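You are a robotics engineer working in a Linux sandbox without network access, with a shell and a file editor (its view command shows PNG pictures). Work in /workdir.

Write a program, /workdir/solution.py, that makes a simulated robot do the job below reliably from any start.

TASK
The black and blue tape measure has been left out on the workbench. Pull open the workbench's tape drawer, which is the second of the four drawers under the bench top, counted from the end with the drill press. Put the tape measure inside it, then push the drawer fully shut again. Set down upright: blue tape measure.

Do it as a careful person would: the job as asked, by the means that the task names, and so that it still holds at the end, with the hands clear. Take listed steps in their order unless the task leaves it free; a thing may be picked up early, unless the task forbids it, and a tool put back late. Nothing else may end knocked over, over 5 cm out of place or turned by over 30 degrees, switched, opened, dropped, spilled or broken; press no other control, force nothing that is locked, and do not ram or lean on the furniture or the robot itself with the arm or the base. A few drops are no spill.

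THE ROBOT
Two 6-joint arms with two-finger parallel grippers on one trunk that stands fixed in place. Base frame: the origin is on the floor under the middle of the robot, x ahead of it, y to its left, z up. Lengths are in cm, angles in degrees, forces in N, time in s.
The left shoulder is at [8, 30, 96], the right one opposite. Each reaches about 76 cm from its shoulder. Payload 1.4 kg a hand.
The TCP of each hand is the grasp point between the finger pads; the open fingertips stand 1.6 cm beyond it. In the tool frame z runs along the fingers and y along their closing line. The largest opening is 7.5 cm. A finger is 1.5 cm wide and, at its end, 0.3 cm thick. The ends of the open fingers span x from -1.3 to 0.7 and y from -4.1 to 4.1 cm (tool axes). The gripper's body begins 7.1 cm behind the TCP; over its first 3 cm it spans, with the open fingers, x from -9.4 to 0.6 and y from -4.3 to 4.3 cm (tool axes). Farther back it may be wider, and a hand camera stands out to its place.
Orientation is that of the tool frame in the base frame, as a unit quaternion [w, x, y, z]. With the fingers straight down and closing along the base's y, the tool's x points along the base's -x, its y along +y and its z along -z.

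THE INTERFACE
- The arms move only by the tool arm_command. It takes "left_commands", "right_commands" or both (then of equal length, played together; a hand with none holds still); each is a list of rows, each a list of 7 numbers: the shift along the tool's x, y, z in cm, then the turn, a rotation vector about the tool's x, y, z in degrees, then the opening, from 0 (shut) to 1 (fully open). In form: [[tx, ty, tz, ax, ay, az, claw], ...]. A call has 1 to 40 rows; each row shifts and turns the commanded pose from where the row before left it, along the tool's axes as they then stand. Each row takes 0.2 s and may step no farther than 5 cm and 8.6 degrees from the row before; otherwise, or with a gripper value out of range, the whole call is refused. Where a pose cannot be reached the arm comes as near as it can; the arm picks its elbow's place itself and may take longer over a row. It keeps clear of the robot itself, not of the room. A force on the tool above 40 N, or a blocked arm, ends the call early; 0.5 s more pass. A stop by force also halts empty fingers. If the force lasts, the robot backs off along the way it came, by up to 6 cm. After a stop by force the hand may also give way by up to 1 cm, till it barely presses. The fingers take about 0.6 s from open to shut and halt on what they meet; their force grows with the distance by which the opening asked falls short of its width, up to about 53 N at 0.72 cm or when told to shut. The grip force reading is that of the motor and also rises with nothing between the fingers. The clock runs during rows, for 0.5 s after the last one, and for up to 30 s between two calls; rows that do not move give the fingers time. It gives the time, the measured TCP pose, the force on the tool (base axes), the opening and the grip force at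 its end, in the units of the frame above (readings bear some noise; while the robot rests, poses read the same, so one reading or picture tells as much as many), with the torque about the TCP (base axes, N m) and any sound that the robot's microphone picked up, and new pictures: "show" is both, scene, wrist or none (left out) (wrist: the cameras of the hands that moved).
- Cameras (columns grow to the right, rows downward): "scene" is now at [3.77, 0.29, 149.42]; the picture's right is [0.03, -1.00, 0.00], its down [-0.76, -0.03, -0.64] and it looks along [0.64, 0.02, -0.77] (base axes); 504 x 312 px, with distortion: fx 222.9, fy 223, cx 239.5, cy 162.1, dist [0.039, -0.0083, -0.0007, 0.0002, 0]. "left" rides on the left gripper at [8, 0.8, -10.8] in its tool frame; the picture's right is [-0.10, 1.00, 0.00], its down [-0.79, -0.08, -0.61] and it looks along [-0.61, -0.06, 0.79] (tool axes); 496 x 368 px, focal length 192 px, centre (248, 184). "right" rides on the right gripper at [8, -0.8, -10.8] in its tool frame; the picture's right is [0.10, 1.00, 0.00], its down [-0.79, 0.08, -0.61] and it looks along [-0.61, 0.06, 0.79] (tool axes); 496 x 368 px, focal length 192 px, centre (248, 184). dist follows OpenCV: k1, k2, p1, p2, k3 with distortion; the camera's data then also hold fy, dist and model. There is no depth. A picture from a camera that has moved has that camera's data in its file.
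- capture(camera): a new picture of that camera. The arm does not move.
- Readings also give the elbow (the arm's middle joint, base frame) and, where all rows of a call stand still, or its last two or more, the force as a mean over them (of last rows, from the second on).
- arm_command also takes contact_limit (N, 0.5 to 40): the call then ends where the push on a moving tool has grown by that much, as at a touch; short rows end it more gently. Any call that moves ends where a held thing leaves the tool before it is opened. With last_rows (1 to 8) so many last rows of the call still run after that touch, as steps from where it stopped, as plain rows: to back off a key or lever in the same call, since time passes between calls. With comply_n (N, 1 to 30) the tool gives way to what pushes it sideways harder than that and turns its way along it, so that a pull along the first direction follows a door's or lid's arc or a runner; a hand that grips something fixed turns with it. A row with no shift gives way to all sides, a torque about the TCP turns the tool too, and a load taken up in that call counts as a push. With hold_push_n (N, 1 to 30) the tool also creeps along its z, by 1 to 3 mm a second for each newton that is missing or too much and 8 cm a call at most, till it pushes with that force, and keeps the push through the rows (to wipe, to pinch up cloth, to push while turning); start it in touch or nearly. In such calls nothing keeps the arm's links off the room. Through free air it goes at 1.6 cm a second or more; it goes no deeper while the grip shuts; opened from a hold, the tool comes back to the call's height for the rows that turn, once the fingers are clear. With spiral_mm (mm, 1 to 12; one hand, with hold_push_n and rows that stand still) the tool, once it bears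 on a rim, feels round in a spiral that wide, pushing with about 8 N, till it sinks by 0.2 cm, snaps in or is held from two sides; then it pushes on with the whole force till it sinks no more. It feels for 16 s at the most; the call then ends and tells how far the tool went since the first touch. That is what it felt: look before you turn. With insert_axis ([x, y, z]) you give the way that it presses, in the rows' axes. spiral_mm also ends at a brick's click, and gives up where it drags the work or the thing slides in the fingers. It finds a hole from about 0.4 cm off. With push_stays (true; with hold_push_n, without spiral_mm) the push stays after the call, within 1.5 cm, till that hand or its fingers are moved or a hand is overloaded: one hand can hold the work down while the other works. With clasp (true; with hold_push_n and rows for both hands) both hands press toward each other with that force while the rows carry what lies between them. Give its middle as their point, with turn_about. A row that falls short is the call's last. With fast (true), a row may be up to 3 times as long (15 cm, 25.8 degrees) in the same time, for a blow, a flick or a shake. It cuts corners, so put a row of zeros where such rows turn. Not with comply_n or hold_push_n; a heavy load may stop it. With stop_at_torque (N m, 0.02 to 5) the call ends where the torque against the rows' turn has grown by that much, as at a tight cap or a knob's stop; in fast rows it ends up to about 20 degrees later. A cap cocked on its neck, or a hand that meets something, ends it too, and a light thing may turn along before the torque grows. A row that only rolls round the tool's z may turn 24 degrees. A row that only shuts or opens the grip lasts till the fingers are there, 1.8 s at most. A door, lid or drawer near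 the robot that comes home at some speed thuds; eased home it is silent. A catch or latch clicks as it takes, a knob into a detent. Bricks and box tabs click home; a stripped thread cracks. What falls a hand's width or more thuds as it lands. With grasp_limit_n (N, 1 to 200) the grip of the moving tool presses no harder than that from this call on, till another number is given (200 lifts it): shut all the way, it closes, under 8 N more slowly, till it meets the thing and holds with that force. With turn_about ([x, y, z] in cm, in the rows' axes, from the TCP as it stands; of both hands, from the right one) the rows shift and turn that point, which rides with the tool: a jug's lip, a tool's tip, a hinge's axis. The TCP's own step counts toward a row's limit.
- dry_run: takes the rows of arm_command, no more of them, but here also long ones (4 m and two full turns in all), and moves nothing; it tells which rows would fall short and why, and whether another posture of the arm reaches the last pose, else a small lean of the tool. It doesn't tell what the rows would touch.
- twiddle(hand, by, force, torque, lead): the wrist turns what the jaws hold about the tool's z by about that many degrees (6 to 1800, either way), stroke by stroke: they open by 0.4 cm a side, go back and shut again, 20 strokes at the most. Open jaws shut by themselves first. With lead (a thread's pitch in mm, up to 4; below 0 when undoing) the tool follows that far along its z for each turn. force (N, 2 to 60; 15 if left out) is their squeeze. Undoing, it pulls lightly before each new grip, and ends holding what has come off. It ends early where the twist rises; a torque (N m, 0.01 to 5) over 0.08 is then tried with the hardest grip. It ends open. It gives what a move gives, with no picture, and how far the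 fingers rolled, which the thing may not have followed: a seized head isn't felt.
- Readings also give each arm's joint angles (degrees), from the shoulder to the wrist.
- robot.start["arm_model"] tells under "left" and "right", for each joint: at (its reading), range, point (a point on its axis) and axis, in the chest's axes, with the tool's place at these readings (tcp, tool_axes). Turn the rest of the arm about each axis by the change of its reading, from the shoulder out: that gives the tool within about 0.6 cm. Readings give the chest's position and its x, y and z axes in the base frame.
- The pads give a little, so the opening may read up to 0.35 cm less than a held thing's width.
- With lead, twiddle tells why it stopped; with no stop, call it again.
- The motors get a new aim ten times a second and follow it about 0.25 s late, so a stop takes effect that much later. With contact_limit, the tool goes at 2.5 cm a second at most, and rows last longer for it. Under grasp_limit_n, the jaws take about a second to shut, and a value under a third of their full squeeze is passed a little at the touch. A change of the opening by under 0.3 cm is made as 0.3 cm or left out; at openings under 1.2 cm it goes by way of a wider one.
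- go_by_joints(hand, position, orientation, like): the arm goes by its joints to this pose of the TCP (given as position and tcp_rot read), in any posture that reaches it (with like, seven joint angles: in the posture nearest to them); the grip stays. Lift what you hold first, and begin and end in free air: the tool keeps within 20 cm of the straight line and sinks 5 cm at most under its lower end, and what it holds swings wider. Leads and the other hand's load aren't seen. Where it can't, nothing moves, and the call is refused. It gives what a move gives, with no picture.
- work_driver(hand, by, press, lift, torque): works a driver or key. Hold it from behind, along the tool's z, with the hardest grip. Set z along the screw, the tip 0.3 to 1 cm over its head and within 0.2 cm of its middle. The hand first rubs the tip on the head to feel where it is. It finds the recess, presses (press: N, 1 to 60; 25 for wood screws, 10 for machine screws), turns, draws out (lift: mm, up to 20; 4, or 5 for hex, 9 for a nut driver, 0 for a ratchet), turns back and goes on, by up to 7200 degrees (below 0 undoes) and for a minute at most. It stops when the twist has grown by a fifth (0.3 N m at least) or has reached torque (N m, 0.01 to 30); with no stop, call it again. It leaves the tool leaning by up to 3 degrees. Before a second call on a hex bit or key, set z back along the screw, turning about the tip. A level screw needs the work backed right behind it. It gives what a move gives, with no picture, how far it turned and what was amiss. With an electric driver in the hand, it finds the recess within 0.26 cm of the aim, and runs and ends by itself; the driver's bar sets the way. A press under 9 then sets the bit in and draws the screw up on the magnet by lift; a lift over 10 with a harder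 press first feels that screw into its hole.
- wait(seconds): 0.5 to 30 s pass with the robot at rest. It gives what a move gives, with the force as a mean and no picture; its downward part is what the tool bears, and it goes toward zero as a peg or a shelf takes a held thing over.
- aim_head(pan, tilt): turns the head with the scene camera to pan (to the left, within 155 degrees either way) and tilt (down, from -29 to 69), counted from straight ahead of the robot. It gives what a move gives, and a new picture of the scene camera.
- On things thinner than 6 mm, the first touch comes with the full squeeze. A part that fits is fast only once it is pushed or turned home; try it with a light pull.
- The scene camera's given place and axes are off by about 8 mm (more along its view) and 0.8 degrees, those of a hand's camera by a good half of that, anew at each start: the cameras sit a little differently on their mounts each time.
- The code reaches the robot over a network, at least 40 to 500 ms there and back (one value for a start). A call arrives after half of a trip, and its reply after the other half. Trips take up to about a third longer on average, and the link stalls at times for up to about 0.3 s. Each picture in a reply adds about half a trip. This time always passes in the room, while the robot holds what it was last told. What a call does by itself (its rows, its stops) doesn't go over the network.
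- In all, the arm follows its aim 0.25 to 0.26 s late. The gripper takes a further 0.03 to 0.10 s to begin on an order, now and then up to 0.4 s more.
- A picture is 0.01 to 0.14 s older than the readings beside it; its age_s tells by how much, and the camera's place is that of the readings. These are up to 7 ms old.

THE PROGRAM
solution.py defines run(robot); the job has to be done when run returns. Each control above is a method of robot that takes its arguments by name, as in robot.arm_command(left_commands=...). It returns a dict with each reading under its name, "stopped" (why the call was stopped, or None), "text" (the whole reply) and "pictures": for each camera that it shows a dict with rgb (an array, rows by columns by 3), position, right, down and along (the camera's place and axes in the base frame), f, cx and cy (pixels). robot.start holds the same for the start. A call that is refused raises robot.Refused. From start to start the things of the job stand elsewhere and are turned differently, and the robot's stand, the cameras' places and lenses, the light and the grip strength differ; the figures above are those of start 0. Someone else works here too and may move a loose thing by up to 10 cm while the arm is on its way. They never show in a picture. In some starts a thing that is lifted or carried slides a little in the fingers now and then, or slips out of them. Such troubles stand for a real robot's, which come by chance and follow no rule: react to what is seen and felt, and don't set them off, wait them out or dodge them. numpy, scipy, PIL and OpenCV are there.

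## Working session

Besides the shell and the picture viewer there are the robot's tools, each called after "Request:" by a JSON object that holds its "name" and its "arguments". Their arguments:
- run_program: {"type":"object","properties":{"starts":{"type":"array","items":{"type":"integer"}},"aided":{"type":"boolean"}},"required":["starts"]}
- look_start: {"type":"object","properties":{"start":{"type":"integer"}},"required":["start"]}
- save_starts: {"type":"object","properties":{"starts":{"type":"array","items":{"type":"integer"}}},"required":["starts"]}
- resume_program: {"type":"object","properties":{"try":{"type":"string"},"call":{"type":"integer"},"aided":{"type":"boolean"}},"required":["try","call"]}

Start 0 reads:
time_s: 0.0
left_position: [39.61, 29.89, 88.69]
left_tcp_rot: [-0.002, 0.005, 1.0, 0.003]
left_contact_force: [0.2, -0.3, 0.0]
left_ft_torque: [0.02, -0.02, 0.0]
left_opening: 7.5
left_grasp_force: 0.1
left_joint angles: [0.3, 26.6, 0.0, 93.0, 60.6, 90.3, -0.3]
left_elbow: [19.8, 29.93, 119.59]
right_position: [29.95, -24.45, 88.46]
right_tcp_rot: [0.002, 0.0, 1.0, 0.003]
right_contact_force: [-0.7, -0.2, -0.1]
right_ft_torque: [0.02, 0.01, -0.03]
right_opening: 7.5
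right_grasp_force: 0.1
right_joint angles: [10.9, 7.6, 0.0, 118.7, 53.5, 89.8, 11.0]
right_elbow: [11.4, -29.0, 122.19]
chest position: [0.01, 0.0, 96.0]
chest axes: [[1.0, 0.0, 0.0], [0.0, 1.0, 0.0], [0.0, 0.0, 1.0]]
head pan, tilt: [2.0, 49.9]
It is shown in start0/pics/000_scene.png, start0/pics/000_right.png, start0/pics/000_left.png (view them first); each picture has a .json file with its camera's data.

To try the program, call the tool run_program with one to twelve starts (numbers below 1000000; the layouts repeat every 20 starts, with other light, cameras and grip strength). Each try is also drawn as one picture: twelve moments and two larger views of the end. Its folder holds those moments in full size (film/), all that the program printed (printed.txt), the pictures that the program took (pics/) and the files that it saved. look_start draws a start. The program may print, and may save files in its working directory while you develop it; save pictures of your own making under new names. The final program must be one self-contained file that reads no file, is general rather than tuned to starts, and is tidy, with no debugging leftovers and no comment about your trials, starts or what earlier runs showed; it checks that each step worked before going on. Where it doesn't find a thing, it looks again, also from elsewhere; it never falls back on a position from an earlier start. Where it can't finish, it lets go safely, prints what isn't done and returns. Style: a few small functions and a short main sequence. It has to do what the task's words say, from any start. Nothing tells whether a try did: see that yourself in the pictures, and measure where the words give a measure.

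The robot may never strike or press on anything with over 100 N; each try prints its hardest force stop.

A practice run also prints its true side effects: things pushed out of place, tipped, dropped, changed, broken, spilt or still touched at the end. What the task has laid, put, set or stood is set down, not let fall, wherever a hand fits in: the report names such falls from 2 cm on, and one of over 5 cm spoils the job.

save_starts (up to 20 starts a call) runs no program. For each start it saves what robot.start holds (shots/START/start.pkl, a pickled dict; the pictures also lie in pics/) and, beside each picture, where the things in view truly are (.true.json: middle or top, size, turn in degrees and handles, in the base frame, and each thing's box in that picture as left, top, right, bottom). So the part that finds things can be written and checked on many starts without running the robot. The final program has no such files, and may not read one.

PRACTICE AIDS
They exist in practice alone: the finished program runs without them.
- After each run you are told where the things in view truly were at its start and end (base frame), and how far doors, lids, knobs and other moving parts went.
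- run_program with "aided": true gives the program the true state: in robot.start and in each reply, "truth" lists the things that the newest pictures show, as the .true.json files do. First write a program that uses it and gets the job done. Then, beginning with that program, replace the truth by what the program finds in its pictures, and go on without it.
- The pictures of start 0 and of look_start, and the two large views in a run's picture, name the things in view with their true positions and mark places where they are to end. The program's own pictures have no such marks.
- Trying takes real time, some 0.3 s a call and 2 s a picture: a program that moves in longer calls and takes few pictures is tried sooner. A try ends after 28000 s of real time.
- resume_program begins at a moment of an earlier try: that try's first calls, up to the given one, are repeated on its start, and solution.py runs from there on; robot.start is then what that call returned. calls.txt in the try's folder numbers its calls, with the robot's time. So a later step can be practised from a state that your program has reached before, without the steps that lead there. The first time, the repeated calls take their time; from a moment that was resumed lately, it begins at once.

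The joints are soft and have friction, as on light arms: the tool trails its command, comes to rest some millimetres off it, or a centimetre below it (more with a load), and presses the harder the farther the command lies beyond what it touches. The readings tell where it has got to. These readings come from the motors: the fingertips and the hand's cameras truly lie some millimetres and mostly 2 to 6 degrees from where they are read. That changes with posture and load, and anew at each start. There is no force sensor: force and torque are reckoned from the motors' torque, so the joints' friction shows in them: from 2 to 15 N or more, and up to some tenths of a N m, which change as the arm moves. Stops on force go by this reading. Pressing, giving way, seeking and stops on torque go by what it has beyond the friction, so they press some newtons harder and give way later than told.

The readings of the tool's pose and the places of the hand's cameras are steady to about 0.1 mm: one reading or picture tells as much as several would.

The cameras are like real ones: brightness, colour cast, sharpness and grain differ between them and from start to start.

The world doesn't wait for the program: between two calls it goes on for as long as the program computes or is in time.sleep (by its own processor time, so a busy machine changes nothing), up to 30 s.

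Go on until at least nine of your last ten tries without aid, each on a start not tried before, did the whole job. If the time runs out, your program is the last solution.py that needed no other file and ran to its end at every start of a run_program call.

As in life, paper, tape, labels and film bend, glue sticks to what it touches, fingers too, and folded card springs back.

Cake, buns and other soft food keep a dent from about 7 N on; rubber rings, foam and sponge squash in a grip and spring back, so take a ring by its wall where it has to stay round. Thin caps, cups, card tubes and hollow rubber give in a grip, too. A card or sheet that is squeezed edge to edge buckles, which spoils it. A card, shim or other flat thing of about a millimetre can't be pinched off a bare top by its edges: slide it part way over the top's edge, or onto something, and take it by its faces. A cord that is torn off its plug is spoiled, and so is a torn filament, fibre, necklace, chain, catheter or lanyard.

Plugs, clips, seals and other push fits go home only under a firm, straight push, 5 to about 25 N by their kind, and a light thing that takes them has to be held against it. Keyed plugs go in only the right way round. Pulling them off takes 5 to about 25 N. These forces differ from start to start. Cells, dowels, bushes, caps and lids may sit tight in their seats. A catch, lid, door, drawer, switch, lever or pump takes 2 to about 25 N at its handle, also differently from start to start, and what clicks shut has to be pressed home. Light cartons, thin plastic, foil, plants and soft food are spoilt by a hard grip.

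```bash
cd /workdir; ls -laR . | head -50; cat start0/pics/*.json; nproc; python3 -V; pip list 2>/dev/null
```

```text
.:
total 16
drwxr-xr-x  4 agent agent 4096 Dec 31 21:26 .
drwxr-xr-x 22 root  root  4096 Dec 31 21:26 ..
drwxr-xr-x  2 agent agent 4096 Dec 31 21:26 pics
drwxr-xr-x  3 agent agent 4096 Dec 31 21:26 start0

./pics:
total 8
drwxr-xr-x 2 agent agent 4096 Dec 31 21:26 .
drwxr-xr-x 4 agent agent 4096 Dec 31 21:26 ..

./start0:
total 12
drwxr-xr-x 3 agent agent 4096 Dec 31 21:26 .
drwxr-xr-x 4 agent agent 4096 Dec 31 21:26 ..
drwxr-xr-x 2 agent agent 4096 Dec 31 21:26 pics

./start0/pics:
total 788
drwxr-xr-x 2 agent agent   4096 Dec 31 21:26 .
drwxr-xr-x 3 agent agent   4096 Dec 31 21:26 ..
-rw-r--r-- 1 agent agent    195 Jan  1  1970 000_left.json
-rw-r--r-- 1 agent agent 261817 Jan  1  1970 000_left.png
-rw-r--r-- 1 agent agent    192 Jan  1  1970 000_right.json
-rw-r--r-- 1 agent agent 274471 Jan  1  1970 000_right.png
-rw-r--r-- 1 agent agent    272 Jan  1  1970 000_scene.json
-rw-r--r-- 1 agent agent 244212 Jan  1  1970 000_scene.png
{"position": [31.87, 30.62, 99.44], "right": [0.1085, 0.9941, 0.0053], "down": [0.7879, -0.0892, 0.6094], "along": [0.6063, -0.062, -0.7929], "f": 191.5, "cx": 248.0, "cy": 184.0, "age_s": 0.048}{"position": [21.81, -25.32, 99.3], "right": [-0.096, 0.9954, 0.005], "down": [0.7845, 0.0726, 0.616], "along": [0.6128, 0.0631, -0.7878], "f": 191.5, "cx": 248.0, "cy": 184.0, "age_s": 0.041}{"position": [3.77, 0.29, 149.42], "right": [0.0346, -0.9994, 0.0], "down": [-0.7649, -0.0264, -0.6437], "along": [0.6433, 0.0222, -0.7653], "f": 222.9, "cx": 239.5, "cy": 162.1, "fy": 223.0, "dist": [0.039, -0.0083, -0.0007, 0.0002, 0], "model": "radial", "age_s": 0.048}2
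Python 3.13.15
```

View /workdir/start0/pics/000_scene.png

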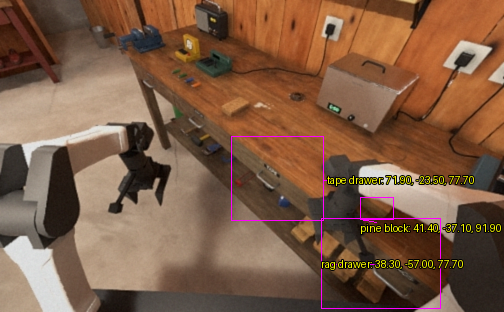

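View /workdir/start0/pics/000_right.png

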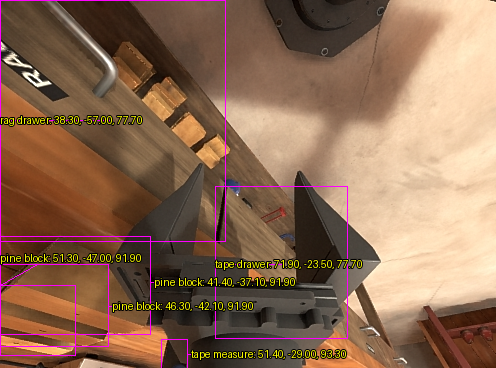

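View /workdir/start0/pics/000_left.png

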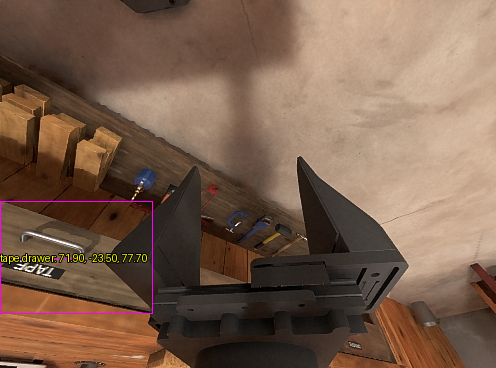

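Request:
{"name": "save_starts", "arguments": {"starts": [0,1,2,3,4,5,6,7,8,9,10,11,12,13,14,15,16,17,18,19]}}

```text
shots/0: start.pkl, pics/000_scene.true.json, pics/000_right.true.json, pics/000_left.true.json
shots/1: start.pkl, pics/000_scene.true.json, pics/000_right.true.json, pics/000_left.true.json
shots/2: start.pkl, pics/000_scene.true.json, pics/000_right.true.json, pics/000_left.true.json
shots/3: start.pkl, pics/000_scene.true.json, pics/000_right.true.json, pics/000_left.true.json
shots/4: start.pkl, pics/000_scene.true.json, pics/000_right.true.json, pics/000_left.true.json
shots/5: start.pkl, pics/000_scene.true.json, pics/000_right.true.json, pics/000_left.true.json
shots/6: start.pkl, pics/000_scene.true.json, pics/000_right.true.json, pics/000_left.true.json
shots/7: start.pkl, pics/000_scene.true.json, pics/000_right.true.json, pics/000_left.true.json
shots/8: start.pkl, pics/000_scene.true.json, pics/000_right.true.json, pics/000_left.true.json
shots/9: start.pkl, pics/000_scene.true.json, pics/000_right.true.json, pics/000_left.true.json
shots/10: start.pkl, pics/000_scene.true.json, pics/000_right.true.json, pics/000_left.true.json
shots/11: start.pkl, pics/000_scene.true.json, pics/000_right.true.json, pics/000_left.true.json
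shots/12: start.pkl, pics/000_scene.true.json, pics/000_right.true.json, pics/000_left.true.json
shots/13: start.pkl, pics/000_scene.true.json, pics/000_right.true.json, pics/000_left.true.json
shots/14: start.pkl, pics/000_scene.true.json, pics/000_right.true.json, pics/000_left.true.json
shots/15: start.pkl, pics/000_scene.true.json, pics/000_right.true.json, pics/000_left.true.json
shots/16: start.pkl, pics/000_scene.true.json, pics/000_right.true.json, pics/000_left.true.json
shots/17: start.pkl, pics/000_scene.true.json, pics/000_right.true.json, pics/000_left.true.json
shots/18: start.pkl, pics/000_scene.true.json, pics/000_right.true.json, pics/000_left.true.json
shots/19: start.pkl, pics/000_scene.true.json, pics/000_right.true.json, pics/000_left.true.json
```

Request:
{"name": "look_start", "arguments": {"start": 1}}

```text
time_s: 0.0
left_position: [39.77, 29.74, 88.43]
left_tcp_rot: [0.001, 0.004, 1.0, -0.004]
left_contact_force: [-0.1, -0.7, -0.5]
left_ft_torque: [-0.02, -0.03, 0.02]
left_opening: 7.5
left_grasp_force: 0.1
left_joint angles: [0.3, 26.8, 0.0, 93.2, 59.8, 89.6, -0.3]
left_elbow: [19.89, 29.9, 119.59]
right_position: [30.29, -30.0, 88.41]
right_tcp_rot: [-0.006, -0.003, 1.0, -0.002]
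right_contact_force: [-1.0, -0.2, 0.2]
right_ft_torque: [0.01, 0.0, 0.0]
right_opening: 7.5
right_grasp_force: 0.2
right_joint angles: [0.2, 8.1, 0.0, 118.4, 54.2, 90.2, -0.2]
right_elbow: [11.69, -30.01, 122.09]
chest position: [-0.01, 0.01, 96.03]
chest axes: [[1.0, 0.0, 0.0], [0.0, 1.0, 0.0], [0.0, 0.0, 1.0]]
head pan, tilt: [-22.8, 53.6]
pictures: runs/002_start1/pics/000_scene.png, runs/002_start1/pics/000_right.png, runs/002_start1/pics/000_left.png
```

```bash
cd /workdir; cat shots/0/pics/000_scene.true.json; echo; cat shots/0/pics/000_right.true.json; echo; python3 -c "
import pickle
d=pickle.load(open('shots/0/start.pkl','rb'))
for k,v in d.items():
    if k=='pictures':
        for c,p in v.items(): print(c,{a:(b.shape if hasattr(b,'shape') else b) for a,b in p.items()})
    else: print(k,':',v)
"; python3 -c "
import numpy,scipy,cv2,PIL;print(numpy.__version__,scipy.__version__,cv2.__version__,PIL.__version__)
import matplotlib"; ls shots/0/pics; free -g; which gcc g++ cc
```

```text
{"time_s": 0.0, "things": [{"name": "tape drawer", "centre": [71.9, -23.5, 77.7], "handles": [[56.1, -7.7, 79.0]], "moves": "slides", "axis": [-0.71, 0.71, 0.0], "now": 0.0, "shut_open": [0.0, 33.0], "box": [231, 136, 323, 220]}, {"name": "tape measure", "centre": [51.4, -29.0, 93.3], "size": [7.2, 3.2, 6.7], "yaw": -180.0, "tilt": 1, "foot_top_z": [90.0, 96.7]}, {"name": "pine block", "centre": [41.4, -37.1, 91.9], "size": [10.0, 3.8, 3.8], "yaw": -135.0, "tilt": 0, "foot_top_z": [90.0, 93.8], "box": [360, 197, 393, 219]}, {"name": "pine block", "centre": [46.3, -42.1, 91.9], "size": [10.0, 3.8, 3.8], "yaw": -135.0, "tilt": 0, "foot_top_z": [90.0, 93.8]}, {"name": "pine block", "centre": [51.3, -47.0, 91.9], "size": [10.0, 3.8, 3.8], "yaw": -135.0, "tilt": 0, "foot_top_z": [90.0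, 93.8]}, {"name": "rag drawer", "centre": [38.3, -57.0, 77.7], "handles": [[22.5, -41.3, 79.0]], "moves": "slides", "axis": [-0.71, 0.71, 0.0], "now": 0.0, "shut_open": [0.0, 33.0], "box": [321, 218, 440, 308]}]}
{"time_s": 0.0, "things": [{"name": "tape drawer", "centre": [71.9, -23.5, 77.7], "handles": [[56.1, -7.7, 79.0]], "moves": "slides", "axis": [-0.71, 0.71, 0.0], "now": 0.0, "shut_open": [0.0, 33.0], "box": [215, 186, 347, 338]}, {"name": "tape measure", "centre": [51.4, -29.0, 93.3], "size": [7.2, 3.2, 6.7], "yaw": -180.0, "tilt": 1, "foot_top_z": [90.0, 96.7], "box": [161, 339, 187, 368]}, {"name": "pine block", "centre": [41.4, -37.1, 91.9], "size": [10.0, 3.8, 3.8], "yaw": -135.0, "tilt": 0, "foot_top_z": [90.0, 93.8], "box": [0, 236, 150, 334]}, {"name": "pine block", "centre": [46.3, -42.1, 91.9], "size": [10.0, 3.8, 3.8], "yaw": -135.0, "tilt": 0, "foot_top_z": [90.0, 93.8], "box": [0, 264, 108, 346]}, {"name": "pine block", "centre": [51.3, -47.0, 91.9], "size": [10.0, 3.8, 3.8], "yaw": -135.0, "tilt": 0, "foot_top_z": [90.0, 93.8], "box": [0, 285, 75, 355]}, {"name": "rag drawer", "centre": [38.3, -57.0, 77.7], "handles": [[22.5, -41.3, 79.0]], "moves": "slides", "axis": [-0.71, 0.71, 0.0], "now": 0.0, "shut_open": [0.0, 33.0], "box": [0, 0, 225, 241]}]}
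stopped : None
text : time_s: 0.0
left_position: [39.61, 29.89, 88.69]
left_tcp_rot: [-0.002, 0.005, 1.0, 0.003]
left_contact_force: [0.2, -0.3, 0.0]
left_ft_torque: [0.02, -0.02, 0.0]
left_opening: 7.5
left_grasp_force: 0.1
left_joint angles: [0.3, 26.6, 0.0, 93.0, 60.6, 90.3, -0.3]
left_elbow: [19.8, 29.93, 119.59]
right_position: [29.95, -24.45, 88.46]
right_tcp_rot: [0.002, 0.0, 1.0, 0.003]
right_contact_force: [-0.7, -0.2, -0.1]
right_ft_torque: [0.02, 0.01, -0.03]
right_opening: 7.5
right_grasp_force: 0.1
right_joint angles: [10.9, 7.6, 0.0, 118.7, 53.5, 89.8, 11.0]
right_elbow: [11.4, -29.0, 122.19]
chest position: [0.01, 0.0, 96.0]
chest axes: [[1.0, 0.0, 0.0], [0.0, 1.0, 0.0], [0.0, 0.0, 1.0]]
head pan, tilt: [2.0, 49.9]
time_s : 0.0
left_position : [39.61, 29.89, 88.69]
left_tcp_rot : [-0.002, 0.005, 1.0, 0.003]
left_contact_force : [0.2, -0.3, 0.0]
left_ft_torque : [0.02, -0.02, 0.0]
left_opening : 7.5
left_grasp_force : 0.1
left_joint angles : [0.3, 26.6, 0.0, 93.0, 60.6, 90.3, -0.3]
left_elbow : [19.8, 29.93, 119.59]
right_position : [29.95, -24.45, 88.46]
right_tcp_rot : [0.002, 0.0, 1.0, 0.003]
right_contact_force : [-0.7, -0.2, -0.1]
right_ft_torque : [0.02, 0.01, -0.03]
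right_opening : 7.5
right_grasp_force : 0.1
right_joint angles : [10.9, 7.6, 0.0, 118.7, 53.5, 89.8, 11.0]
right_elbow : [11.4, -29.0, 122.19]
chest position : [0.01, 0.0, 96.0]
chest axes : [[1.0, 0.0, 0.0], [0.0, 1.0, 0.0], [0.0, 0.0, 1.0]]
head pan, tilt : [2.0, 49.9]
scene {'position': (3,), 'right': (3,), 'down': (3,), 'along': (3,), 'f': 222.9, 'cx': 239.5, 'cy': 162.1, 'fy': 223.0, 'dist': (5,), 'model': 'radial', 'age_s': 0.048, 'rgb': (312, 504, 3)}
right {'position': (3,), 'right': (3,), 'down': (3,), 'along': (3,), 'f': 191.5, 'cx': 248.0, 'cy': 184.0, 'age_s': 0.041, 'rgb': (368, 496, 3)}
left {'position': (3,), 'right': (3,), 'down': (3,), 'along': (3,), 'f': 191.5, 'cx': 248.0, 'cy': 184.0, 'age_s': 0.048, 'rgb': (368, 496, 3)}
arm_model : {'left': {'at': [0.34, 26.64, 0.0, 92.98, 60.61, 90.28, -0.27], 'range': [[-148.0, 173.0], [-88.0, 118.0], [0.0, 0.0], [2.0, 175.0], [-88.0, 88.0], [2.0, 178.0], [-118.0, 118.0]], 'point': [[6.0, 30.0, -4.09], [8.0, 29.99, 0.0], [8.0, 29.99, 0.0], [19.84, 29.91, 23.6], [44.1, 29.77, 16.71], [48.02, 29.75, 9.29], [44.06, 29.79, 5.78]], 'axis': [[0.0, 0.0, -1.0], [0.006, 1.0, 0.0], [0.0, 0.0, 0.0], [0.006, 1.0, 0.0], [0.006, 1.0, 0.0], [1.0, -0.006, -0.004], [0.004, -0.0049, 1.0]], 'slides': [False, False, False, False, False, False, False], 'tcp': [39.61, 29.9, -7.31], 'tool_axes': [[-0.9999, 0.0107, 0.004], [0.0107, 0.9999, 0.0049], [-0.004, 0.0049, -1.0]]}, 'right': {'at': [10.94, 7.59, 0.0, 118.72, 53.48, 89.77, 10.99], 'range': [[-148.0, 173.0], [-88.0, 118.0], [0.0, 0.0], [2.0, 175.0], [-88.0, 88.0], [2.0, 178.0], [-118.0, 118.0]], 'point': [[6.0, -30.0, -4.09], [7.96, -29.62, 0.0], [7.96, -29.62, 0.0], [11.39, -28.96, 26.17], [34.26, -24.54, 16.5], [38.17, -23.79, 9.11], [34.3, -24.52, 5.57]], 'axis': [[0.0, 0.0, 1.0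], [-0.1897, 0.9818, 0.0], [0.0, 0.0, 0.0], [-0.1897, 0.9818, 0.0], [-0.1897, 0.9818, 0.0], [-0.9818, -0.1897, -0.0038], [0.0029, 0.0047, -1.0]], 'slides': [False, False, False, False, False, False, False], 'tcp': [29.94, -24.45, -7.54], 'tool_axes': [[-1.0, 0.0009, -0.0029], [0.0009, 1.0, 0.0047], [0.0029, 0.0047, -1.0]]}}
2.3.5 1.16.1 4.12.0 12.3.0
000_left.json
000_left.png
000_left.true.json
000_right.json
000_right.png
000_right.true.json
000_scene.json
000_scene.png
000_scene.true.json
               total        used        free      shared  buff/cache   available
Mem:               3           0           3           0           0           3
Swap:              0           0           0Traceback (most recent call last):
  File "<string>", line 3, in <module>
    import matplotlib
ModuleNotFoundError: No module named 'matplotlib'
which: no gcc in (/usr/local/sbin:/usr/local/bin:/usr/sbin:/usr/bin:/sbin:/bin)
which: no g++ in (/usr/local/sbin:/usr/local/bin:/usr/sbin:/usr/bin:/sbin:/bin)
which: no cc in (/usr/local/sbin:/usr/local/bin:/usr/sbin:/usr/bin:/sbin:/bin)
```

```bash
cd /workdir; mkdir -p dev viz; cat > dev/sheet.py <<'E'
import pickle,numpy as np,cv2,sys
for part in range(0,20,6):
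    ims=[]
    for s in range(part,min(20,part+6)):
        d=pickle.load(open(f'shots/{s}/start.pkl','rb'))
        im=cv2.resize(np.asarray(d['pictures']['scene']['rgb'])[:,:,::-1],None,fx=1.5,fy=1.5,interpolation=cv2.INTER_CUBIC)
        cv2.putText(im,str(s),(5,25),0,0.9,(0,255,0),2); ims.append(im)
    H=max(i.shape[0] for i in ims);W=max(i.shape[1] for i in ims)
    ims=[cv2.copyMakeBorder(i,0,H-i.shape[0],0,W-i.shape[1],0) for i in ims]
    while len(ims)%2: ims.append(ims[0]*0)
    cv2.imwrite(f'viz/sheet{part//6}.png',np.vstack([np.hstack(ims[i:i+2]) for i in range(0,len(ims),2)]))
E
python3 dev/sheet.py
```

```text
(no output)
```

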